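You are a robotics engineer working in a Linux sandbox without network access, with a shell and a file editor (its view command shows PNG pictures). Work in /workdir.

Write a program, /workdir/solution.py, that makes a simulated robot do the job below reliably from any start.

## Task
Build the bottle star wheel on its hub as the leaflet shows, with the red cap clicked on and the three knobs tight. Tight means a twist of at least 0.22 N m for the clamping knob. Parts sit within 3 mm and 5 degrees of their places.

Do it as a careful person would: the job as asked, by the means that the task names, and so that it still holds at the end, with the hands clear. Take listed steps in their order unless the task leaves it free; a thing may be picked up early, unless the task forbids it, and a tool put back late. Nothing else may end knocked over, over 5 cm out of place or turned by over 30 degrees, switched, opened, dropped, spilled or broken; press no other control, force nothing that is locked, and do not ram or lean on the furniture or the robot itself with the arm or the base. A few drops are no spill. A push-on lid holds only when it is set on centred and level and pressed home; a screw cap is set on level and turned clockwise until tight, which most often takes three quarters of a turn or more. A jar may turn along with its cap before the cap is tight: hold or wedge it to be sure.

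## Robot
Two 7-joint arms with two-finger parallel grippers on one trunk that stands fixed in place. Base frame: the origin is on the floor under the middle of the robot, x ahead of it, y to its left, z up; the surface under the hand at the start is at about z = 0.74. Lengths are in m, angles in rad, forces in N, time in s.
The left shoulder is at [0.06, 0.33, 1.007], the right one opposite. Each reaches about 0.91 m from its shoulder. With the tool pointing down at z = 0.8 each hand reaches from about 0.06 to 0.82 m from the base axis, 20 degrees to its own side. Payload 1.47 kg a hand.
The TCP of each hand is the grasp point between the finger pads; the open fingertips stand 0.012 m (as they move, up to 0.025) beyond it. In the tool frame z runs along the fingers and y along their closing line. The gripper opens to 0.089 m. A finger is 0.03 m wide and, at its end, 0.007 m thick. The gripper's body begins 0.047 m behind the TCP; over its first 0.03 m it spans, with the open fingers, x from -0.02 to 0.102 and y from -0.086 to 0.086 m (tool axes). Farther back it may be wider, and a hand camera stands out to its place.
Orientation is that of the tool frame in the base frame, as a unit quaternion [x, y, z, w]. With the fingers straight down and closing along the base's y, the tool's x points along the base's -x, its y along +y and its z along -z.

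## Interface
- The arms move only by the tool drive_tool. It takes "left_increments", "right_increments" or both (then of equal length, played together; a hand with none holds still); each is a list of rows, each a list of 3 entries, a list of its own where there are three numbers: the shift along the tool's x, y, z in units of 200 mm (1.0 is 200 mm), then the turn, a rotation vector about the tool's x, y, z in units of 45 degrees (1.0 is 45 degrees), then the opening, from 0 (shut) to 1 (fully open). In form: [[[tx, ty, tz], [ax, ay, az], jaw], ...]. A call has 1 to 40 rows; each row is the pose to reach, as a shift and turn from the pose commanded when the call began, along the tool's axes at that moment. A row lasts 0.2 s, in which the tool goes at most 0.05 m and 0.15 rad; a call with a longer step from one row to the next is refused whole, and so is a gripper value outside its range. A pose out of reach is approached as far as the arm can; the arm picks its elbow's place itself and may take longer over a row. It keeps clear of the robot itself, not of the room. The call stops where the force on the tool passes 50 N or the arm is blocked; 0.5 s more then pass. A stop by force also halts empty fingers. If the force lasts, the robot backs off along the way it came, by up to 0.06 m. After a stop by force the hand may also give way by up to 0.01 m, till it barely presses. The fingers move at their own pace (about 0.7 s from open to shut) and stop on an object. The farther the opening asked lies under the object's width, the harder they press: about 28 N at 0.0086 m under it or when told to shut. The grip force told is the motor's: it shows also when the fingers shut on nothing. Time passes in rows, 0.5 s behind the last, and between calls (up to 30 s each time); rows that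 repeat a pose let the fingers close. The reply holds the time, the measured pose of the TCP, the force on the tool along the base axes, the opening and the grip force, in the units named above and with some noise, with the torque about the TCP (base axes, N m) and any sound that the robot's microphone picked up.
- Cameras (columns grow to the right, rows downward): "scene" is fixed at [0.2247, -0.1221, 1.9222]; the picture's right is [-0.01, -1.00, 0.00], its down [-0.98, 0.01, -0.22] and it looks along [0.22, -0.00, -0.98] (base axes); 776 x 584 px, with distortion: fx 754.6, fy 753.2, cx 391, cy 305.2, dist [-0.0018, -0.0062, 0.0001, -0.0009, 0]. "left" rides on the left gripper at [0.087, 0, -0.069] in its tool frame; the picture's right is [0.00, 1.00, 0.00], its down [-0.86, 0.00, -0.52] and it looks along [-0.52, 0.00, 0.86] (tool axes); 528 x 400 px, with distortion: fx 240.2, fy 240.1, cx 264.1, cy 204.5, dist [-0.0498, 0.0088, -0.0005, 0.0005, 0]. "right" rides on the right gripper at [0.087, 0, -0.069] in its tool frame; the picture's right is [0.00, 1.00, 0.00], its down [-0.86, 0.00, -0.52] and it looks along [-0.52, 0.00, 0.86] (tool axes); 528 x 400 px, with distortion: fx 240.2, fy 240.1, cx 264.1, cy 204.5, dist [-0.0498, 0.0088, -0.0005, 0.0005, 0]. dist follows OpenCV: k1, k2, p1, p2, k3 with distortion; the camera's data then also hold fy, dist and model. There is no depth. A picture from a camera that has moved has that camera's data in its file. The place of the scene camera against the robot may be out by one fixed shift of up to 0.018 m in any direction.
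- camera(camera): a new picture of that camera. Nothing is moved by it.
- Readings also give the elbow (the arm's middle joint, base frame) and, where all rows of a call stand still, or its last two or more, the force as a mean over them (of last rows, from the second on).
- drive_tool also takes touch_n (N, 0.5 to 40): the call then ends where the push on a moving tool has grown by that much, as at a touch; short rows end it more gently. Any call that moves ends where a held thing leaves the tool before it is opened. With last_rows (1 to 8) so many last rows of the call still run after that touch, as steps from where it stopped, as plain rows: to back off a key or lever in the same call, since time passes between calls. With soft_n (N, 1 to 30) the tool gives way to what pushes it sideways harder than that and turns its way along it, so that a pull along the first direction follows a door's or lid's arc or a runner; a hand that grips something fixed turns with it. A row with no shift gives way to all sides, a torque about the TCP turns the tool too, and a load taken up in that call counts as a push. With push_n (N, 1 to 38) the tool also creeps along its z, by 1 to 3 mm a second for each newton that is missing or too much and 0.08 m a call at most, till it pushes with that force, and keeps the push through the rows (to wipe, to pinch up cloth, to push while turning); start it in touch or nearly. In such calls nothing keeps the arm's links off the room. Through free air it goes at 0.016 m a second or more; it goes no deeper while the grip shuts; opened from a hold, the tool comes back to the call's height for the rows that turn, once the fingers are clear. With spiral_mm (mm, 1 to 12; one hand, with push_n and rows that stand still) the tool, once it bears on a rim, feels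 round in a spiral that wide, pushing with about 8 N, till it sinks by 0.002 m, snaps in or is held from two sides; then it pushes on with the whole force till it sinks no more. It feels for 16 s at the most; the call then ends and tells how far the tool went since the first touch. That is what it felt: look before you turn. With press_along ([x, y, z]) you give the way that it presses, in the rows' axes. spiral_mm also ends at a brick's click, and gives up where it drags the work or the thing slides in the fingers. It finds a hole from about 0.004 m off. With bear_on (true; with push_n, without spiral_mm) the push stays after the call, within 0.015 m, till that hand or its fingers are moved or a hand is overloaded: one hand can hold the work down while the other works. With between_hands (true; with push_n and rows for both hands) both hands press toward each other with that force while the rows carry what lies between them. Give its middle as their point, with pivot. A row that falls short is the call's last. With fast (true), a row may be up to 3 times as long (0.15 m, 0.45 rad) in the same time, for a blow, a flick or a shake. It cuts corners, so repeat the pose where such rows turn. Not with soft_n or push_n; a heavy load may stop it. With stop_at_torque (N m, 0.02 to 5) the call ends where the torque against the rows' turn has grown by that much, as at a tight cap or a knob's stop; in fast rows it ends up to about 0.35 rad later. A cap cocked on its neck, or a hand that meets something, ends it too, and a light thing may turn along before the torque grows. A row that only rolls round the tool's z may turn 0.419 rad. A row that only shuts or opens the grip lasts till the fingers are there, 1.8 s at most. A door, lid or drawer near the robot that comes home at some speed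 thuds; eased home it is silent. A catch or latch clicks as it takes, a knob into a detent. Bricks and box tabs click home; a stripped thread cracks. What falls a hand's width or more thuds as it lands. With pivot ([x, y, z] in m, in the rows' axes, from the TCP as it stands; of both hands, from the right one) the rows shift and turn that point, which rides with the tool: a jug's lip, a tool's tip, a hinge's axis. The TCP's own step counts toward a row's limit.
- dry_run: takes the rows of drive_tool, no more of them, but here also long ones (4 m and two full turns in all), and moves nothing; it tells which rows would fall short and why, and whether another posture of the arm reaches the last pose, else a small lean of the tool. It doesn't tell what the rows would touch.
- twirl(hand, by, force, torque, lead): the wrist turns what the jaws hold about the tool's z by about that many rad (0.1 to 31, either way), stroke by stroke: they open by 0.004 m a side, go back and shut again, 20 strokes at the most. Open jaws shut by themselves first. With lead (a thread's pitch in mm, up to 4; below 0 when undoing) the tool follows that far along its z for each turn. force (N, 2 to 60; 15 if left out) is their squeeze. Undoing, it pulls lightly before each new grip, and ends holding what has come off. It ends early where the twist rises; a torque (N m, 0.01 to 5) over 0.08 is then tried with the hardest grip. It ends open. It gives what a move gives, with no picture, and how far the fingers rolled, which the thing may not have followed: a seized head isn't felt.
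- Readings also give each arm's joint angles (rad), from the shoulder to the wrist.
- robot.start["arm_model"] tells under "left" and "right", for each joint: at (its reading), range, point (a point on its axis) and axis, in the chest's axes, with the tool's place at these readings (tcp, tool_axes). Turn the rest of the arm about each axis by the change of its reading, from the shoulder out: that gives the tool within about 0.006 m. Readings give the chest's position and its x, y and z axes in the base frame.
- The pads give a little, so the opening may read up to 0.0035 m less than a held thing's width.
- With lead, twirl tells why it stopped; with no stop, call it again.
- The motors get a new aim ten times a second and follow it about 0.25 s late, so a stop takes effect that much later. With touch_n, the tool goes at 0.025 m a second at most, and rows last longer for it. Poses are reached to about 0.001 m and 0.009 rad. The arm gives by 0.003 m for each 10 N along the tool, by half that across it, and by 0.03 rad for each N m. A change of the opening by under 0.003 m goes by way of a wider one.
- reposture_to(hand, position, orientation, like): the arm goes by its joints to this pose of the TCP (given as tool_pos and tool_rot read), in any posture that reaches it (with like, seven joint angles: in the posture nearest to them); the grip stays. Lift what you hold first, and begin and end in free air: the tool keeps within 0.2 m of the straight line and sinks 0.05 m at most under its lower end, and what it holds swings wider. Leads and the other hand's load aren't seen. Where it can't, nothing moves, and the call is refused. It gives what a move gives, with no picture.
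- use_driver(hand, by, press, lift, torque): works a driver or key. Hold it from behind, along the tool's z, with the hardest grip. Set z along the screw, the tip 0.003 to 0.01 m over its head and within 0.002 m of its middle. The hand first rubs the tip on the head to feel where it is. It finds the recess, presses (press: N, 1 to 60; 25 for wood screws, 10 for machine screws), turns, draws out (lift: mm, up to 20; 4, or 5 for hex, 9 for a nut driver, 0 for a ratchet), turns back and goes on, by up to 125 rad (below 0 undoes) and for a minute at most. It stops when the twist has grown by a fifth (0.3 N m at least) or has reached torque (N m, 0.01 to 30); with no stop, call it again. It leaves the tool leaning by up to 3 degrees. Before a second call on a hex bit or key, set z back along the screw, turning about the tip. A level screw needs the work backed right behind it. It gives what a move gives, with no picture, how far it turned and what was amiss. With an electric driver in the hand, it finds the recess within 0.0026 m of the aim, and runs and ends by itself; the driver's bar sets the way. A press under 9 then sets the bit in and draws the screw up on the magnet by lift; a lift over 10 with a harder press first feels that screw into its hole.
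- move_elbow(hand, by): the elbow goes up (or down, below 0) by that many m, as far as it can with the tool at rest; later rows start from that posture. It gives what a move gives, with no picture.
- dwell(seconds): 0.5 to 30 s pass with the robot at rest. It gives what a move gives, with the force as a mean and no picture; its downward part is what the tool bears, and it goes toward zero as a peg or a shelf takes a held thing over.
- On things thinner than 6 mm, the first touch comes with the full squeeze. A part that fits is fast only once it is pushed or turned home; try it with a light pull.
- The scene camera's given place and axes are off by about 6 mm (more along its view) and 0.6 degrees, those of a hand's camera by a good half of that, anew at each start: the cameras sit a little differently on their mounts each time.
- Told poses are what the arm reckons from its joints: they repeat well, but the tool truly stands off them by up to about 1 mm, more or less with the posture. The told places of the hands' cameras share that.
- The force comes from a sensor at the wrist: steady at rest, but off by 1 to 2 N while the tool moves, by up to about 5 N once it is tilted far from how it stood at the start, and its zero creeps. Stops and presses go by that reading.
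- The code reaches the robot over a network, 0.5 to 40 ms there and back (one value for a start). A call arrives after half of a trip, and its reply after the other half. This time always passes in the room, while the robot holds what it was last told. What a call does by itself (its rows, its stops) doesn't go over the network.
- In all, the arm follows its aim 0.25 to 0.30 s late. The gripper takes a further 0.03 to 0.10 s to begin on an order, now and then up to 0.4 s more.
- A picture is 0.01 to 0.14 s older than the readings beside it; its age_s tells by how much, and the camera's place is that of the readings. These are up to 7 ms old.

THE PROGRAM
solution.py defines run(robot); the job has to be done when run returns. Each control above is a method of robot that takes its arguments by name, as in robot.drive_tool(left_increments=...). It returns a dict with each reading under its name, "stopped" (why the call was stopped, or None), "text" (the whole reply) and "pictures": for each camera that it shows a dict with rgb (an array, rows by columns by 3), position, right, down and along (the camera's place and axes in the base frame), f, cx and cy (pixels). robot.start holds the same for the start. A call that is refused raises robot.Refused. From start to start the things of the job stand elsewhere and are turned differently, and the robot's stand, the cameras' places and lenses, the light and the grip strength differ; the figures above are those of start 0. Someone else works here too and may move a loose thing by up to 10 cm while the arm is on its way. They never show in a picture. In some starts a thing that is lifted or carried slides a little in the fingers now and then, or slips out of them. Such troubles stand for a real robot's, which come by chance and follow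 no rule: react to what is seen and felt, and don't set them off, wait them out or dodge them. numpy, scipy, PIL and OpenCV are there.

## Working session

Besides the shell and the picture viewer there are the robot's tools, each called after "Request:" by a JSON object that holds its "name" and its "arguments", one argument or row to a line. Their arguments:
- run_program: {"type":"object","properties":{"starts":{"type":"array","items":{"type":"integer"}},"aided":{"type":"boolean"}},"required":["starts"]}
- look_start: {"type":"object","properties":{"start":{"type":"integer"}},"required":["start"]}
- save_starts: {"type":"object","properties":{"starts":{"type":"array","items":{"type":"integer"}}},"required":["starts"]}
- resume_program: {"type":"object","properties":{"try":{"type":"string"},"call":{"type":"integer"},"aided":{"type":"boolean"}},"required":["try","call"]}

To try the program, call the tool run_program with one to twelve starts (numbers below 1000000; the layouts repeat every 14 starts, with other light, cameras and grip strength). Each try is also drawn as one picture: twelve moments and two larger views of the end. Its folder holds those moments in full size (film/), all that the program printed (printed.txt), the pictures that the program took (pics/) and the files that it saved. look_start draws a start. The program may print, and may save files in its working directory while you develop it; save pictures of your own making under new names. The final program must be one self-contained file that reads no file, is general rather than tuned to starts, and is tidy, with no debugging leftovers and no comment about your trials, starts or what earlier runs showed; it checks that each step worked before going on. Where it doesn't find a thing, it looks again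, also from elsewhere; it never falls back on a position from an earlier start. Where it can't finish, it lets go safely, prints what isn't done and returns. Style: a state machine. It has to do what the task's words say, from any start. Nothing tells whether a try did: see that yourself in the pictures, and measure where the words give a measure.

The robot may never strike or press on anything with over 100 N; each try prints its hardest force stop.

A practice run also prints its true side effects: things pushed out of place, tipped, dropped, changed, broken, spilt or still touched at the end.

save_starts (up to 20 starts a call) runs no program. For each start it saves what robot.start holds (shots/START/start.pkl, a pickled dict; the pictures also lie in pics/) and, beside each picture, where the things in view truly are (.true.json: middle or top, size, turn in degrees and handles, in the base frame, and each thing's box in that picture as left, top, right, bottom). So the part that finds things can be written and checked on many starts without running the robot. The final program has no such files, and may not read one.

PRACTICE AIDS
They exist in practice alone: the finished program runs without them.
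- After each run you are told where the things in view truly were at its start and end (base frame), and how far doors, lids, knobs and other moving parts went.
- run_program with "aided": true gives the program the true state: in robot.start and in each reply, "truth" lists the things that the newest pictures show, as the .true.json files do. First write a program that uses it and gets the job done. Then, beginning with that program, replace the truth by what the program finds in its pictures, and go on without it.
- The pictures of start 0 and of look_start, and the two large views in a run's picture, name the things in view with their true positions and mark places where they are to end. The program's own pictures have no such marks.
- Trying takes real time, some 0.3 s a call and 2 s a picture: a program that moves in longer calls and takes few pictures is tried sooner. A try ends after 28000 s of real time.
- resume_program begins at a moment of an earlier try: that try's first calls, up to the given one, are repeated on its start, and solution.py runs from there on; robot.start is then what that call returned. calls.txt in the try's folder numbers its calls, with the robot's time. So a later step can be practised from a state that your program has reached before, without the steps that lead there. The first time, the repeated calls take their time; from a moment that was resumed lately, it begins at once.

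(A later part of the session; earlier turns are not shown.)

```bash
cd /workdir; cat dev/src/00_head.py dev/src/45_bench.py
```

```text
"""Builds the bottle star wheel on its hub, in the order of the leaflet.

Every part is a stack of prisms.  The hand cameras fit these models to the edges in
their pictures; a planner picks grips that are clear of everything seen; a state
machine fetches each part, stands it upright if need be, fits it and checks it.
"""
from collections import Counter
from contextlib import suppress
from functools import cached_property, lru_cache
from itertools import chain, islice, product

import cv2
import numpy as np
from scipy import ndimage
from scipy.spatial.transform import Rotation

MM = 0.001
DEG = np.pi / 180
UP = np.array([0.0, 0.0, 1.0])
HANDS = ("left", "right")


class Trouble(Exception):
    """A step did not go as planned; the state machine looks again and retries."""


# ---------------------------------------------------------------- poses (4 x 4)

def frame(position=(0, 0, 0), axes=None):
    pose = np.eye(4)
    pose[:3, 3] = position
    if axes is not None:
        pose[:3, :3] = axes
    return pose


def turned(vector):
    return cv2.Rodrigues(np.asarray(vector, float))[0]


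def turn_of(axes):
    return Rotation.from_matrix(axes).as_rotvec()


def about(axis, angle):
    return frame(axes=turned(np.eye(3)["xyz".index(axis)] * angle))


def inverse(pose):
    return frame(-pose[:3, :3].T @ pose[:3, 3], pose[:3, :3].T)


def apply(pose, points):
    return np.asarray(points) @ pose[:3, :3].T + pose[:3, 3]


def shifted(pose, shift):
    return frame(pose[:3, 3] + shift, pose[:3, :3])


def nudged(pose, twist):
    """The pose shifted by twist[:3] and turned about its own origin by twist[3:]."""
    return frame(pose[:3, 3] + twist[:3], turned(twist[3:]) @ pose[:3, :3])


def twist_to(pose, goal):
    return np.r_[goal[:3, 3] - pose[:3, 3], turn_of(goal[:3, :3] @ pose[:3, :3].T)]


def unit(vectors):
    vectors = np.asarray(vectors, float)
    return vectors / np.maximum(np.linalg.norm(vectors, axis=-1, keepdims=True), 1e-12)


def heading(pose):
    return np.arctan2(pose[1, 0], pose[0, 0])


def lean(pose):
    return np.arccos(np.clip(pose[2, 2], -1, 1))


def wrapped(angle, period=2 * np.pi):
    return (angle + period / 2) % period - period / 2


def upright(position, yaw=0.0):
    return frame(position) @ about("z", yaw)


def tool_down(position, yaw=0.0, tilt=0.0):
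    """A tool pose; at yaw 0 the camera is on the robot's side, and a tilt raises it."""
    return upright(position, yaw) @ about("y", np.pi + tilt)


# ---------------------------------------------------------------- knowing the table and getting about

LARGE = [PLATE, PLATE, DISC, HUB, RAIL, TRAY, RISER, RISER]
SMALL = [CAP] + [PAD] * 6 + [SPACER, WASHER, KNOB] * 3
PARTS = [PLATE, PLATE, DISC] + SMALL
ELBOW_DRIFT = 0.8     # rad that the upper arm may roll before the arm takes up a new posture


def looking_at(point, distance, yaw, tilt):
    """The tool's pose at which its camera has the point in the middle of the picture."""
    pose = tool_down((0, 0, 0), yaw * DEG, tilt * DEG)
    return shifted(pose, point - apply(pose @ CAMERA, (0, 0, distance)))


class Bench:
    """What is known of the things on the table, and the moves that go round them or look at them."""

    def __init__(self, robot):
        self.rig = Rig(robot)
        self.arms = self.rig.arms[::-1]       # the arm at work comes first
        self.things, self.fitted, self.unsure, self.letdowns = [], [], [], []
        self.wall = np.zeros(centres(Finder.CELL).shape[:2], bool)
        self.top = ~self.wall
        self.ready = False

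    @property
    def hub(self):
        return next((thing for thing in self.things if thing.shape is HUB), None)

    def others(self, *left_out):
        return [thing for thing in self.things if thing not in left_out]

    def missing(self, shapes):
        shapes = list(shapes)
        for thing in self.things:
            if thing.shape in shapes:
                shapes.remove(thing.shape)
        return shapes

    def room(self, load=None):
        return Room(self.others(load), self.wall)

    def planner(self, setbacks):
        return Planner(self.arms, self.things, self.wall, self.top, setbacks)

    def seats(self):
        """The free seats of the first step of the leaflet that is not complete."""
        for seats in leaflet(self.hub.pose):
            free = [seat for seat in seats if not any(seat.bears(thing) for thing in self.fitted)]
            if free:
                return free
        return []

    def count_as_fitted(self, thing, seat):
        turn = heading(thing.pose) - heading(seat.pose)
        thing.pose = seat.pose @ about("z", turn - wrapped(turn, 2 * np.pi / len(seat.turns())))
        thing.loose = False
        self.fitted.append(thing)

    def finder(self, views, *guesses):
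        """A finder that also tries whether a part has fallen into its seat."""
        return Finder(views, self.things, [*guesses, *(Thing(seat.shape, seat.pose) for seat in self.seats())], self.letdowns)

    # -- moving

    def use(self, arm):
        self.arms.sort(key=lambda other: other is not arm)
        self.park(self.arms[1])

    def park(self, arm):
        rest = tool_down((0.26, 0.82 * arm.side, 1.08), 150 * DEG * arm.side)
        if np.linalg.norm(twist_to(arm.pose, rest)[:3]) > 0.02:
            self.travel(arm, rest)

    def travel(self, arm, goal, points=None, load=None, floor=TRAVEL_FLOOR, then=(), pace=1.0):
        """Goes to the goal over everything, in a posture from which the arm can then go on."""
        room = self.room(load)
        points = hand_points(arm.opening, arm.jaw * FULL_OPEN) if points is None else points

        def route(start, joints, spare=0, twist=np.pi):
            path, joints = room.route(arm, start, joints, goal, points, floor, pace, spare)
            return path if path and abs(joints[2]) < twist and arm.follow(joints, then, spare) is not None else None

        if abs(arm.joints[2]) > ELBOW_DRIFT / 2 and abs(arm.joints[1]) > 0.3:
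            self.rig.call("move_elbow", hand=arm.hand, by=0.3)
        path = route(arm.aim, arm.joints, 0, np.pi if load else ELBOW_DRIFT)
        if path is None and floor > 0:
            free = arm.eased(arm.aim)
            free[2, 3] = room.height(free, points, 0.2)
            arm.drive(room.route(arm, arm.aim, arm.joints, free, points, floor, pace, 0)[0] or [shifted(arm.aim, UP * 0.025)])
            self.reposture(arm, goal, route)
            path = route(arm.aim, arm.joints)
        stopped = arm.drive(path + [goal]) if path else "there is no way there"
        if stopped:
            DEV.note("NOT ARRIVED", stopped, goal, arm.pose, arm.joints)  #dev
            raise Trouble(f"the {arm.hand} arm did not arrive: {stopped}")

    def reposture(self, arm, goal, route):
        """Takes up a posture in free air from which there is a route to the goal."""
        home = tool_down((0.36, 0.3 * arm.side, 0), 120 * DEG * arm.side)
        for stage in (arm.eased(goal, False), arm.eased(goal), arm.eased(arm.aim), home):
            stage[2, 3] = 1.06
            joints = arm.posture(stage)
            if joints is not None and route(stage, joints, SPARE / 3):
                DEV.note("reposture", arm.hand, arm.joints, joints)  #dev
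                with suppress(Trouble):
                    self.rig.call("reposture_to", hand=arm.hand, position=(stage[:3, 3] - arm.offset).tolist(),
                                  orientation=Rotation.from_matrix(stage[:3, :3]).as_quat().tolist(), like=joints.tolist())
                    arm.aim = arm.pose
                    return

    # -- looking

    def sweep(self, turn):
        """Pictures from above the whole table, each half with its own hand."""
        views = []
        for arm in self.rig.arms:
            self.use(arm)
            arm.jaw = 1.0
            across = 0.02 + 0.135 * (np.arange(7) + turn % 2 / 2)
            for x, y in [(0.56, y) for y in across[::-1]] + [(0.34, y) for y in across]:
                poses = (looking_at(np.array([x, y * arm.side, 1.03]), 0, (yaw + 40 * (turn % 3)) * arm.side, 25)
                         for yaw in (90, 140, 190))
                for pose in islice((pose for pose in poses if arm.posture(pose) is not None), 1):
                    with suppress(Trouble):
                        self.travel(arm, pose, floor=0.14)
                        views.append(arm.look())
        return views

    def views_round(self, point, styles=((0.19, 10),) * 3, arms=None):
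        """Close pictures of a point from several sides, one for each distance and tilt in styles."""
        room, points = self.room(), hand_points(FULL_OPEN)

        def station(arm, yaw, distance, tilt):
            for turn, farther in product((0, 12, -12, 25, -25), (0, 0.04, 0.08)):
                pose = looking_at(point, distance + farther, yaw * arm.side, tilt + turn)
                if (tilt + turn < 50 and pose[2, 3] > TABLE_Z + 0.08 and room.lack(apply(pose, points), TRAVEL_MARGIN) < -0.02
                        and arm.posture(pose) is not None):
                    return pose
            return None

        sides = {arm: [yaw for yaw in range(-20, 290, 30) if station(arm, yaw, *styles[0]) is not None] for arm in arms or self.arms}
        arm = max(sides, key=lambda arm: min(len(sides[arm]), 7))
        self.use(arm)
        arm.jaw = 1.0
        yaws = np.percentile(sides[arm], np.linspace(10, 90, len(styles))) if sides[arm] else []
        poses = [pose for pose in (station(arm, yaw, *style) for yaw, style in zip(yaws, styles)) if pose is not None]
        if poses and abs(arm.posture(poses[-1])[6] - arm.joints[6]) < abs(arm.posture(poses[0])[6] - arm.joints[6]):
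            poses.reverse()
        views = []
        for pose in poses:
            with suppress(Trouble):
                self.travel(arm, pose)
                views.append(arm.look())
        return views

    def find_large(self, finder, shapes):
        for shape in self.missing(shapes):
            pose, score = finder.large(shape)
            DEV.note("large", shape.name, pose, score)  #dev
            if score > (0.38 if shape is RISER else 0.3):
                self.things.append(Thing(shape, pose, shape not in FIXTURES, score))
                finder.explain(self.things[-1])

    def find_small(self, finder, where=True):
        found = finder.gather(self.missing(SMALL), where & (cv2.dilate(np.uint8(self.top), round_brush(4)) > 0))
        DEV.things("small", found)  #dev
        self.things += found
        self.unsure += finder.unsure

    def survey(self, turn):
        """Finds all that is not on the hub anew; the first time, it also sets up the cameras and arms."""
        views = self.sweep(turn)
        if not self.ready:
            self.things = []
            finder = Finder(views, [])
            self.find_large(finder, LARGE)
            if self.hub is None or self.missing([PLATE]):
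                raise Trouble("the hub and a star plate are not in sight")
            self.top, self.wall = finder.ground(self.hub.middle)
            self.set_up_arms(views)
        guesses = [thing for thing in self.things if thing.loose]
        self.things, self.unsure = [self.hub, *self.fitted], []
        finder = self.finder(views, *guesses)
        self.find_large(finder, LARGE)
        self.top, self.wall = finder.ground(self.hub.middle)
        self.find_small(finder)

    def set_up_arms(self, views):
        """Finds how each camera sits, and corrects the arms so that both have the hub at one place."""
        hub, seen = self.hub, {}
        for arm in self.arms[:]:
            self.set_up_camera(arm, views)
            close = self.views_round(hub.middle, [(0.2, 10)] * 3, [arm])
            poses = [fit(HUB, hub.pose @ about("z", turn), close, self.others(hub), doubt(5, 0.3, 3), (10, 5, 3, 2))
                     for turn in np.arange(4) * np.pi / 2]
            seen[arm], score = max(poses, key=lambda entry: entry[1])
            DEV.note("hub seen", arm.hand, len(close), seen[arm], np.array([entry[1] for entry in poses]))  #dev
            if score < 0.3:
                raise Trouble(f"the {arm.hand} camera does not make out the hub")
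        first, second = seen.values()
        middle = nudged(first, twist_to(first, second) / 2)
        hub.pose = upright((*middle[:2, 3], TABLE_Z), heading(middle))
        for arm, pose in seen.items():
            shift = hub.pose[:3, 3] - pose[:3, 3]
            arm.offset, arm.aim = arm.offset + shift, shifted(arm.aim, shift)
            for view in (view for view in views if view.hand == arm.hand):
                view.tool = shifted(view.tool, shift)
        self.ready = True

    def set_up_camera(self, arm, views):
        plate = min((thing for thing in self.things if thing.shape is PLATE),
                    key=lambda thing: np.linalg.norm(thing.middle - arm.shoulder - (0.3, 0, 0)))
        close = self.views_round(plate.middle, [(0.2, 0), (0.19, 42), (0.26, -10), (0.17, 15), (0.2, 42), (0.2, 0)], [arm])
        fitted, score = fit(PLATE, plate.pose, close, reaches=(14, 9, 5))
        wide = best_views([view for view in views if view.hand == arm.hand], plate.middle, [], 3)
        unmoved = np.linalg.norm(twist_to(plate.pose, fitted)[:3]) < 0.008
        plate.pose, score = calibrate(PLATE, fitted, close + wide * bool(unmoved))
        DEV.note("calibrated", arm.hand, len(close), score, twist_to(CAMERA, self.rig.mounts[arm.hand]) * 1e3)  #dev
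        if score < 0.45:
            self.rig.mounts[arm.hand] = CAMERA
            raise Trouble(f"the {arm.hand} camera could not be set up")

    def inspect(self, point, *guesses, large=(PLATE, PLATE, DISC)):
        """Looks closely round a point: checks the loose things there and finds missing ones."""
        point = np.r_[point[:2], np.clip(point[2], TABLE_Z + 0.015, TABLE_Z + 0.1)]
        views = self.views_round(point, [(0.23 if self.missing(large) else 0.19, 10)] * 3)
        for thing in [thing for thing in self.things if thing.loose]:
            showing = best_views(views, thing.middle, self.others(thing), 3)
            if len(showing) > 1 and np.linalg.norm((thing.middle - point)[:2]) < 0.1 + thing.shape.radius:
                pose, score = refine(thing.shape, thing.pose, showing, self.others(thing))
                DEV.note("recheck", thing.shape.name, pose, twist_to(thing.pose, pose)[:3] * 1e3, thing.merit, score)  #dev
                if score > SURE:
                    thing.pose, thing.merit = pose, score
                elif score < 0.6 * thing.merit:
                    self.things.remove(thing)
        if views:
            finder = self.finder(views, *guesses)
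            self.find_large(finder, large)
            self.find_small(finder, np.linalg.norm(finder.grid - point[:2], axis=2) < 0.14)

    def find_again(self, thing):
        """Forgets a loose thing, and looks for it round where it was."""
        self.things.remove(thing)
        known = self.things[:]
        self.inspect(thing.middle, thing)
        for found in self.others(*known):
            found.moves = thing.moves

    def correction(self, views, load):
        """The small move from where the wheel is known to be to where these views have it."""
        top = [thing for thing in self.fitted if thing.shape in (PLATE, DISC)][-1:] or [self.hub]
        pose, score = fit(top[0].shape, top[0].pose, views, self.others(top[0], load) + [load], doubt(1, 0.4, 0.7), (5, 3, 2))
        change = twist_to(top[0].pose, pose)
        DEV.note("  wheel", change * 1e3, score)  #dev
        return pose @ inverse(top[0].pose) if score > 0.45 and np.linalg.norm(change[:3]) < 0.003 else np.eye(4)
```

```bash
cd /workdir; cat dev/src/30_arm.py; cat dev/src/10_shapes.py
```

```text
# ---------------------------------------------------------------- the arms

FULL_OPEN = 0.0889
LIMIT_MARGIN = 0.08                                   # rad that each joint keeps off its ends
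SPARE = np.array([0.1, 0.1, 0.1, 0, 0.1, 0.1, 0.25])  # what a plan keeps in hand besides, as the posture drifts
HAND_BALLS = np.array([(0, 0, 0, 0.025), (0, 0, -0.247, 0.05), (0.089, 0, -0.08, 0), (0, 0.06, -0.08, 0), (0, -0.06, -0.08, 0)])
OWN_BASE, OTHER_BASE = 0.105, 0.17                    # how far these balls keep off the axes of the arms' bases


class Arm:
    """One arm: its kinematics, its latest readings and its moves."""

    def __init__(self, rig, hand):
        self.rig, self.hand = rig, hand
        start = rig.robot.start
        model = start["arm_model"][hand]
        chest = frame(start["chest position"], np.array(start["chest axes"]).T)
        self.zero = np.array(model["at"])
        self.limits = np.array(model["range"]) + [LIMIT_MARGIN, -LIMIT_MARGIN]
        self.limits[[3, 5], 0] = 0.42, 0.2     # the elbow and the wrist stay bent
        self.limits[4] = -1.9, 1.9
        self.pivots = apply(chest, model["point"])
        self.axes = unit(model["axis"]) @ chest[:3, :3].T
        axes = Rotation.from_matrix(np.array(model["tool_axes"]).T).as_matrix()
        self.tool_at_zero = chest @ frame(model["tcp"], axes)
        self.shoulder = self.pivots[0]
        self.side = 1 if hand == "left" else -1
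        self.jaw = 1.0
        self.offset = np.zeros(3)     # from where the arm reckons its tool to be to where it is
        self.aim = self.pose

    def reading(self, name):
        return np.array(self.rig.readings[f"{self.hand}_{name}"])

    @property
    def pose(self):
        return frame(self.reading("tool_pos") + self.offset, Rotation.from_quat(self.reading("tool_rot")).as_matrix())

    @property
    def joints(self):
        return self.reading("joint angles")

    @property
    def opening(self):
        return float(self.reading("opening"))

    def forward(self, joints):
        """The tool's pose, and a point on and the direction of each joint's axis."""
        turn, shift, pivots, axes = np.eye(3), np.zeros(3), [], []
        for pivot, axis, angle in zip(self.pivots, self.axes, joints - self.zero):
            pivots.append(turn @ pivot + shift)
            axes.append(turn @ axis)
            turn = turn @ turned(axis * angle)
            shift = pivots[-1] - turn @ pivot
        return frame(shift, turn) @ self.tool_at_zero, np.array(pivots), np.array(axes)

    def _step(self, joints, goal, pull=0.0):
        """One damped least-squares step toward the goal; pull raises the elbow."""
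        pose, pivots, axes = self.forward(joints)
        jacobian = np.vstack([np.cross(axes, pose[:3, 3] - pivots).T, 0.3 * axes.T])
        error = twist_to(pose, goal) * [1, 1, 1, 0.3, 0.3, 0.3]
        wish = np.zeros(7)
        wish[2] = -pull * joints[2]
        solved = np.linalg.solve(jacobian @ jacobian.T + 1e-4 * np.eye(6), error - jacobian @ wish)
        step = wish + jacobian.T @ solved
        return joints + step / max(1, np.abs(step).max() / 0.5), np.linalg.norm(error)

    def _excess(self, joints, pose, spare):
        """How far a posture goes beyond the joints' limits, or the hand into the room round a base."""
        balls = apply(pose, HAND_BALLS[:, :3])[:, :2]
        gaps = [np.linalg.norm(balls - arm.shoulder[:2], axis=1) - HAND_BALLS[:, 3] - (OWN_BASE if arm is self else OTHER_BASE)
                for arm in self.rig.arms]
        return np.maximum(np.r_[self.limits[:, 0] + spare - joints, joints + spare - self.limits[:, 1], -5 * np.min(gaps)], 0)

    def posture(self, goal):
        """Joint angles that reach the goal with the elbow up, or None."""
        wrist = goal[:3, 3] - 0.247 * goal[:3, 2] - self.shoulder
        if np.linalg.norm(wrist) > 0.72:
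            return None
        joints = np.array([np.arctan2(wrist[1], wrist[0]) * self.axes[0, 2], 0.2, 0, 1.8, 0, 1.4, 0])
        pose, _, axes = self.forward(joints)
        level = turned(np.cross(goal[:3, 2], pose[:3, 2])) @ goal[:3, 0]
        joints[6] = np.arctan2(np.cross(pose[:3, 0], level) @ axes[6], pose[:3, 0] @ level)
        for count in range(40):
            joints, error = self._step(joints, goal, 0.7 if count < 20 else 0)
            if error < 2e-4 and (abs(joints[2]) < 0.1 or count >= 20):
                joints[6] = wrapped(joints[6])
                return None if self._excess(joints, goal, SPARE).any() else joints
        return None

    def follow(self, joints, path, spare=SPARE):
        """The joint angles along a path of poses, or None if the arm cannot keep to it."""
        trail, allowed = [], self._excess(joints, self.forward(joints)[0], spare)
        allowed += 0.05 * (allowed > 0)
        for goal in path:
            before = joints
            for _ in range(3):
                joints, error = self._step(joints, goal)
            if error > 0.003 or np.abs(joints - before).max() > 0.6 or (self._excess(joints, goal, spare) > allowed).any():
                return None
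            trail.append(joints)
        return trail

    def eased(self, pose, straight=True):
        """The nearest pose in the middle of the arm's reach; if straight, with the fingers straight down."""
        out = pose[:2, 3] - self.shoulder[:2]
        spot = self.shoulder[:2] + unit(out) * np.clip(np.linalg.norm(out), 0.33, 0.48)
        swing = unit(np.cross(UP, pose[:3, 2])) * (np.pi - lean(pose)) * straight
        return frame((*spot, pose[2, 3]), turned(swing) @ pose[:3, :3])

    def _play(self, poses, **options):
        steps = [inverse(self.aim) @ pose for pose in poses]
        rows = [[(s[:3, 3] / 0.2).tolist(), (turn_of(s[:3, :3]) / (45 * DEG)).tolist(), self.jaw] for s in steps]
        return self.rig.call("drive_tool", **{f"{self.hand}_increments": rows}, **options)

    def drive(self, path, jaw=None, **options):
        """Runs through the poses; gives the reason if the robot stopped or fell short on the way."""
        if jaw is not None:
            self.jaw = float(np.clip(jaw / FULL_OPEN, 0, 1))
        for first in range(0, len(path), 40):
            chunk = path[first:first + 40]
            stopped = self._play(chunk, **options)
            miss = twist_to(chunk[-1], self.pose)
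            size = np.linalg.norm(miss[:3]) + 0.1 * np.linalg.norm(miss[3:])
            self.aim = self.pose if stopped or size > 0.005 else nudged(chunk[-1], 0.25 * miss)
            if size > 0.005 and not stopped: DEV.note("   MISS", miss * 1e3, self.joints, self.rig.readings["text"][:200].replace("\n", "|"))  #dev
            if stopped or size > 0.015:
                return stopped or "it fell short"
        return None

    def push(self, newtons, rows, **options):
        """Pushes along the tool with this force, and then eases off."""
        stopped = self._play([self.aim] * rows, push_n=newtons, **options)
        DEV.feel("   pushed", self, stopped)  #dev
        self._play([self.aim] * 3, push_n=1)
        self.aim = self.pose

    def slide(self, goal, step=0.02, turn=0.1, rest=0, **options):
        return self.drive(line(self.aim, goal, step, turn) + [goal] * rest, **options)

    def settle(self, goal, within=0.3 * MM):
        """The joints move in small steps, so aim again until the tool stands where it should."""
        for _ in range(5):
            self.slide(goal, 0.01, 0.05, rest=1)
            miss = twist_to(self.pose, goal)
            if np.linalg.norm(miss[:2]) < within and np.linalg.norm(miss[3:]) < 0.007:
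                break
            self.aim = nudged(self.aim, -0.3 * miss)

    def set_jaws(self, opening):
        self.drive([self.aim], jaw=opening)

    def look(self):
        return self.rig.look(self)


def line(start, goal, step, turn, spins=0):
    """Poses on the straight way to the goal, with so many extra full turns about the vertical."""
    change = Rotation.from_matrix(goal[:3, :3] @ start[:3, :3].T).as_quat()
    yaw = wrapped(2 * np.arctan2(change[2], change[3]))
    swing = turn_of(turned(-yaw * UP) @ goal[:3, :3] @ start[:3, :3].T)
    yaw += 2 * np.pi * spins
    shift = goal[:3, 3] - start[:3, 3]
    count = int(np.ceil(max(np.linalg.norm(shift) / step, np.hypot(yaw, np.linalg.norm(swing)) / turn, 1)))
    return [frame(start[:3, 3] + share * shift, turned(share * yaw * UP) @ turned(share * swing) @ start[:3, :3])
            for share in np.arange(1, count + 1) / count]


class Rig:
    """The robot: its calls, its latest readings, its arms and their cameras."""

    def __init__(self, robot):
        self.robot = robot
        self.readings = robot.start
        self.mounts = {hand: CAMERA for hand in HANDS}
        self.arms = [Arm(self, hand) for hand in HANDS]
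        self.heard = ""

    def call(self, control, **arguments):
        try:
            self.readings = getattr(self.robot, control)(**arguments)
        except self.robot.Refused as refusal:
            raise Trouble(f"{control} was refused: {refusal}") from None
        self.heard += str(self.readings.get("heard", ""))
        DEV.called(self, control)  #dev
        return self.readings["stopped"]

    def look(self, arm):
        picture = self.robot.camera(camera=arm.hand)["pictures"][arm.hand]
        DEV.called(self, "camera", arm)  #dev
        return View(picture, arm.hand, arm.opening, self.mounts, arm.offset)


# ---------------------------------------------------------------- shapes

def circle(radius, centre=(0, 0), sides=32):
    angles = np.arange(sides) * 2 * np.pi / sides
    return np.c_[np.cos(angles), np.sin(angles)] * radius + centre


def oblong(x0, x1, y0, y1):
    return np.array([(x0, y0), (x1, y0), (x1, y1), (x0, y1)], float)


def spun(points, angle):
    return np.asarray(points, float) @ about("z", angle)[:2, :2].T


class Prism:
    """An outline with holes, drawn counter-clockwise in mm and raised from z0 to z1."""

    def __init__(self, z0, z1, outline, holes=()):
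        self.z0, self.z1 = z0 * MM, z1 * MM
        self.loops = [np.asarray(outline) * MM] + [np.asarray(h)[::-1] * MM for h in holes]
        low, high = self.loops[0].min(0), self.loops[0].max(0)
        self.centre = (low + high) / 2
        self.radius = np.linalg.norm(self.loops[0] - self.centre, axis=1).max()
        self.cell = max(0.2 * MM, (high - low).max() / 600)
        self.corner = low - 3 * MM
        size = np.ceil((high + 3 * MM - self.corner) / self.cell).astype(int)
        inside = np.zeros(size[::-1], np.uint8)
        cv2.fillPoly(inside, [np.round((l - self.corner) / self.cell * 16).astype(np.int32)
                              for l in self.loops], 1, shift=4)
        self.field = self.cell * (ndimage.distance_transform_edt(1 - inside)
                                  - ndimage.distance_transform_edt(inside) + inside)

    def flat_distance(self, xy):
        """Signed distance from the outline, below zero inside the material."""
        cells = (xy - self.corner) / self.cell
        held = np.clip(cells, 0, np.array(self.field.shape[::-1]) - 1)
        index = np.rint(held).astype(int)
        return (self.field[index[..., 1], index[..., 0]]
                + np.linalg.norm(cells - held, axis=-1) * self.cell)

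    def distance(self, points):
        flat = self.flat_distance(points[..., :2])
        high = np.maximum(self.z0 - points[..., 2], points[..., 2] - self.z1)
        return (np.hypot(np.maximum(flat, 0), np.maximum(high, 0))
                + np.minimum(np.maximum(flat, high), 0))

    def hides(self, points, eye):
        """Which of the points this prism hides from the eye."""
        ray = eye - points
        with np.errstate(divide="ignore", invalid="ignore"):
            ends = (np.array([self.z0 + 0.2 * MM, self.z1 - 0.2 * MM]) - points[:, 2:]) / ray[:, 2:]
            length = np.maximum(np.linalg.norm(ray[:, :2], axis=1), 1e-9)
            nearest = ((self.centre - points[:, :2]) * ray[:, :2]).sum(1) / length ** 2
            miss = np.linalg.norm(points[:, :2] + nearest[:, None] * ray[:, :2] - self.centre, axis=1)
            half = np.sqrt(self.radius ** 2 - miss ** 2) / length
            enter = np.maximum(np.maximum(ends.min(1), nearest - half), 0)
            leave = np.minimum(np.minimum(ends.max(1), nearest + half), 1)
        hidden = enter < leave
        if hidden.any():
            along = np.linspace(enter[hidden], leave[hidden], 12, axis=1)[..., None]
            path = points[hidden, None, :2] + along * ray[hidden, None, :2]
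            hidden[hidden] = self.flat_distance(path).min(1) < -0.3 * MM - self.cell / 2
        return hidden

    def walls(self, spacing):
        """Points along the outlines, with the direction and the outward normal there."""
        points, tangents = [], []
        for loop in self.loops:
            sides = np.roll(loop, -1, 0) - loop
            run = np.r_[0, np.cumsum(np.linalg.norm(sides, axis=1))]
            count = max(8, int(run[-1] / spacing))
            at = (np.arange(count) + 0.5) * run[-1] / count
            side = np.searchsorted(run, at) - 1
            tangents.append(unit(sides)[side])
            points.append(loop[side] + tangents[-1] * (at - run[side])[:, None])
        tangents = np.vstack(tangents)
        return np.vstack(points), tangents, np.c_[tangents[:, 1], -tangents[:, 0]]

    def edges(self, spacing):
        """Rows of: point, direction, the normals of the two faces, and whether it is a crease."""
        points, tangents, normals = self.walls(spacing)
        one = np.ones(len(points))
        rows = [np.c_[points, z * one, tangents, 0 * one, 0 * points, facing * one, normals, 0 * one, one]
                for z, facing in ((self.z0, -1), (self.z1, 1))]
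        count = int((self.z1 - self.z0) / spacing)
        heights = self.z0 + (np.arange(count) + 0.5) * (self.z1 - self.z0) / max(count, 1)
        for loop in self.loops:
            after = unit(np.roll(loop, -1, 0) - loop)[:, ::-1] * [1, -1]
            before = np.roll(after, 1, 0)
            crease = (after * before).sum(1) < 0.75
            one = np.ones(len(loop))
            rows += [np.c_[loop, z * one, 0 * loop, one, before, 0 * one, after, 0 * one, crease]
                     for z in heights]
        return np.vstack(rows)

    def skin(self, spacing):
        rim = self.walls(spacing)[0]
        heights = np.linspace(self.z0, self.z1, int((self.z1 - self.z0) / spacing) + 2)
        low, high = self.loops[0].min(0), self.loops[0].max(0)
        grid = np.mgrid[low[0]:high[0]:spacing, low[1]:high[1]:spacing].reshape(2, -1).T
        face = grid[self.flat_distance(grid) < 0]
        return np.vstack([np.c_[rim, np.full(len(rim), z)] for z in heights]
                         + [np.c_[face, np.full(len(face), z)] for z in (self.z0, self.z1)])


class Shape:
    """A rigid thing made of prisms; fold is its symmetry about z, 0 for a round thing."""

    def __init__(self, name, prisms, spacing, fold, colour=None):
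        self.name, self.prisms, self.fold, self.colour = name, prisms, fold, colour
        edges = []
        for prism in prisms:
            rows = prism.edges(spacing * MM)
            beside = rows[:, :3] + 0.4 * MM * (rows[:, 6:9] + rows[:, 9:12])
            flush = rows[:, :3] + 0.5 * MM * (rows[:, 6:9] - rows[:, 9:12])
            buried = np.zeros(len(rows), bool)
            for other in (p for p in prisms if p is not prism):
                step = other.distance(rows[:, :3] + 0.5 * MM * (rows[:, 6:9] + 2 * rows[:, 9:12]))
                buried |= (other.distance(flush) < 0) & (other.distance(beside) > 0) & (step < 1.2 * MM)
                buried |= other.distance(rows[:, :3] + 0.5 * MM * (rows[:, 9:12] - rows[:, 6:9])) < 0
            edges.append(rows[~buried])
        self.edges = np.vstack(edges)
        self.dense = np.vstack([p.skin(0.7 * MM) for p in prisms])
        self.skin = np.vstack([p.skin(2.5 * spacing * MM) for p in prisms])
        self.height = max(p.z1 for p in prisms)
        self.middle = np.array([0, 0, self.height / 2])
        self.radius = np.linalg.norm(self.dense[:, :2], axis=1).max()
        self.reach = np.linalg.norm(self.dense - self.middle, axis=1).max()

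    def distance(self, points):
        return np.min([p.distance(points) for p in self.prisms], axis=0)

    def hides(self, points, eye):
        hidden = np.zeros(len(points), bool)
        for prism in self.prisms:
            hidden[~hidden] = prism.hides(points[~hidden], eye)
        return hidden

    def resting(self, axes, spot, floor):
        """The pose with these axes that has its middle over the spot and touches the floor."""
        position = np.r_[spot[:2], 0] - axes @ self.middle
        position[2] = floor - (self.skin @ axes[2]).min() + self.prisms[0].z0 * max(axes[2, 2], 0)
        return frame(position, axes)

    def turned_over(self, pose):
        return pose @ frame(2 * self.middle) @ about("x", np.pi)


def plate_outline():
    angles = np.linspace(0.39, 1.205, 10)
    pocket = np.c_[117.76 - 45.23 * np.cos(angles), 45.23 * np.sin(angles)]
    half = np.vstack([[(58.9, 8.27), (65.7, 8.27), (65.7, 4.12), (72, 4.12), (72, 14.2)], pocket])
    sector = np.vstack([(half * [1, -1])[::-1], half, spun([(109.9, 0)], 30 * DEG)])
    return np.vstack([spun(sector, (30 + 60 * k) * DEG) for k in range(6)])


def knob_outline():
    angles = np.arange(48) * 2 * np.pi / 48
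    return circle(1, sides=48) * (15.1 + 1.3 * np.cos(6 * angles))[:, None]


STUDS = circle(42, sides=3)
STUD_HOLES = [circle(3.9, centre, 16) for centre in circle(42, sides=6)]
PAD_HALF = np.array([(9.8, 12.7), (2.3, 12.7), (2.3, 3.6), (-4.6, 3.6), (-4.6, 7.9), (-10.5, 7.9)])

PEGS = [(0, y) for y in (251, 201, 151, 98, 45, -8, -68, -131, -194)]
PEG_SHOULDER = 0.018     # where a washer rests on its peg
POCKETS = [(x, y) for x in (-30, 30) for y in (-55, 0, 55)]

HUB = Shape("hub", [Prism(0, 9, oblong(-74.2, 74.2, -74.2, 74.2)), Prism(23, 34.5, circle(67.5, sides=64)),
                    Prism(34.5, 109.2, circle(11.8)), Prism(109.2, 118.5, circle(7.4))]
            + [Prism(34.5, 110, circle(3.7, centre, 16)) for centre in STUDS]
            + [Prism(9, 13, circle(5, centre, 12)) for centre in oblong(-62, 62, -62, 62)], 2.5, 1)
RAIL = Shape("rail", [Prism(0, 7.5, oblong(-24.7, 24.7, -269.5, 269.5))]
             + [Prism(7.5, 17, circle(2.4, centre, 12)) for centre in PEGS], 3, 1, "wood")
TRAY = Shape("tray", [Prism(0, 4, oblong(-55, 55, -80, 80))]
             + [Prism(4, 18, oblong(-19, 19, -16.3, 16.3) + centre, [oblong(-15, 15, -12.3, 12.3) + centre])
                for centre in POCKETS], 3, 2, "wood")
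RISER = Shape("riser", [Prism(0, 17, circle(54.6, sides=48))], 3, 0, "wood")
PLATE = Shape("star plate", [Prism(0.8, 12, plate_outline(), [circle(12.2)] + STUD_HOLES)], 2.5, 6, "orange")
SPACER = Shape("spacer", [Prism(0.5, 29.5, circle(9.8), [circle(4.3, sides=16)])], 1.2, 0)
PAD = Shape("pad", [Prism(2, 54, np.vstack([PAD_HALF, (PAD_HALF * [1, -1])[::-1]])),
                    Prism(54, 70, oblong(2.3, 9.8, -12.7, 12.7))], 1.5, 1, "green")
DISC = Shape("clamp disc", [Prism(0.3, 5.3, circle(67.6, sides=64), [circle(12.5)] + STUD_HOLES),
                            Prism(5.3, 19, circle(19.4), [circle(12.5)])], 2.5, 6, "blue")
CAP = Shape("red cap", [Prism(0.4, 11, circle(14.6), [circle(7.7)]), Prism(11, 15.6, circle(14.6))], 1.5, 0, "red")
WASHER = Shape("washer", [Prism(0, 2.6, circle(10.6), [circle(4.8, sides=16)])], 1.2, 0, "brass")
KNOB = Shape("knob", [Prism(0.3, 27.1, circle(7.7, sides=24), [circle(4.3, sides=16)]),
                      Prism(27.1, 40, knob_outline())], 1.2, 6)


class Thing:
    """A shape at a pose; a loose thing is a part that is not on the hub yet."""

    def __init__(self, shape, pose, loose=False, merit=1.0):
        if shape in (PLATE, SPACER, WASHER) and pose[2, 2] < -0.2:
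            pose = shape.turned_over(pose)
        self.shape, self.pose, self.loose, self.merit = shape, pose, loose, merit
        self.moves = 0

    @property
    def middle(self):
        return apply(self.pose, self.shape.middle)

    @property
    def skin(self):
        return apply(self.pose, self.shape.skin)
```

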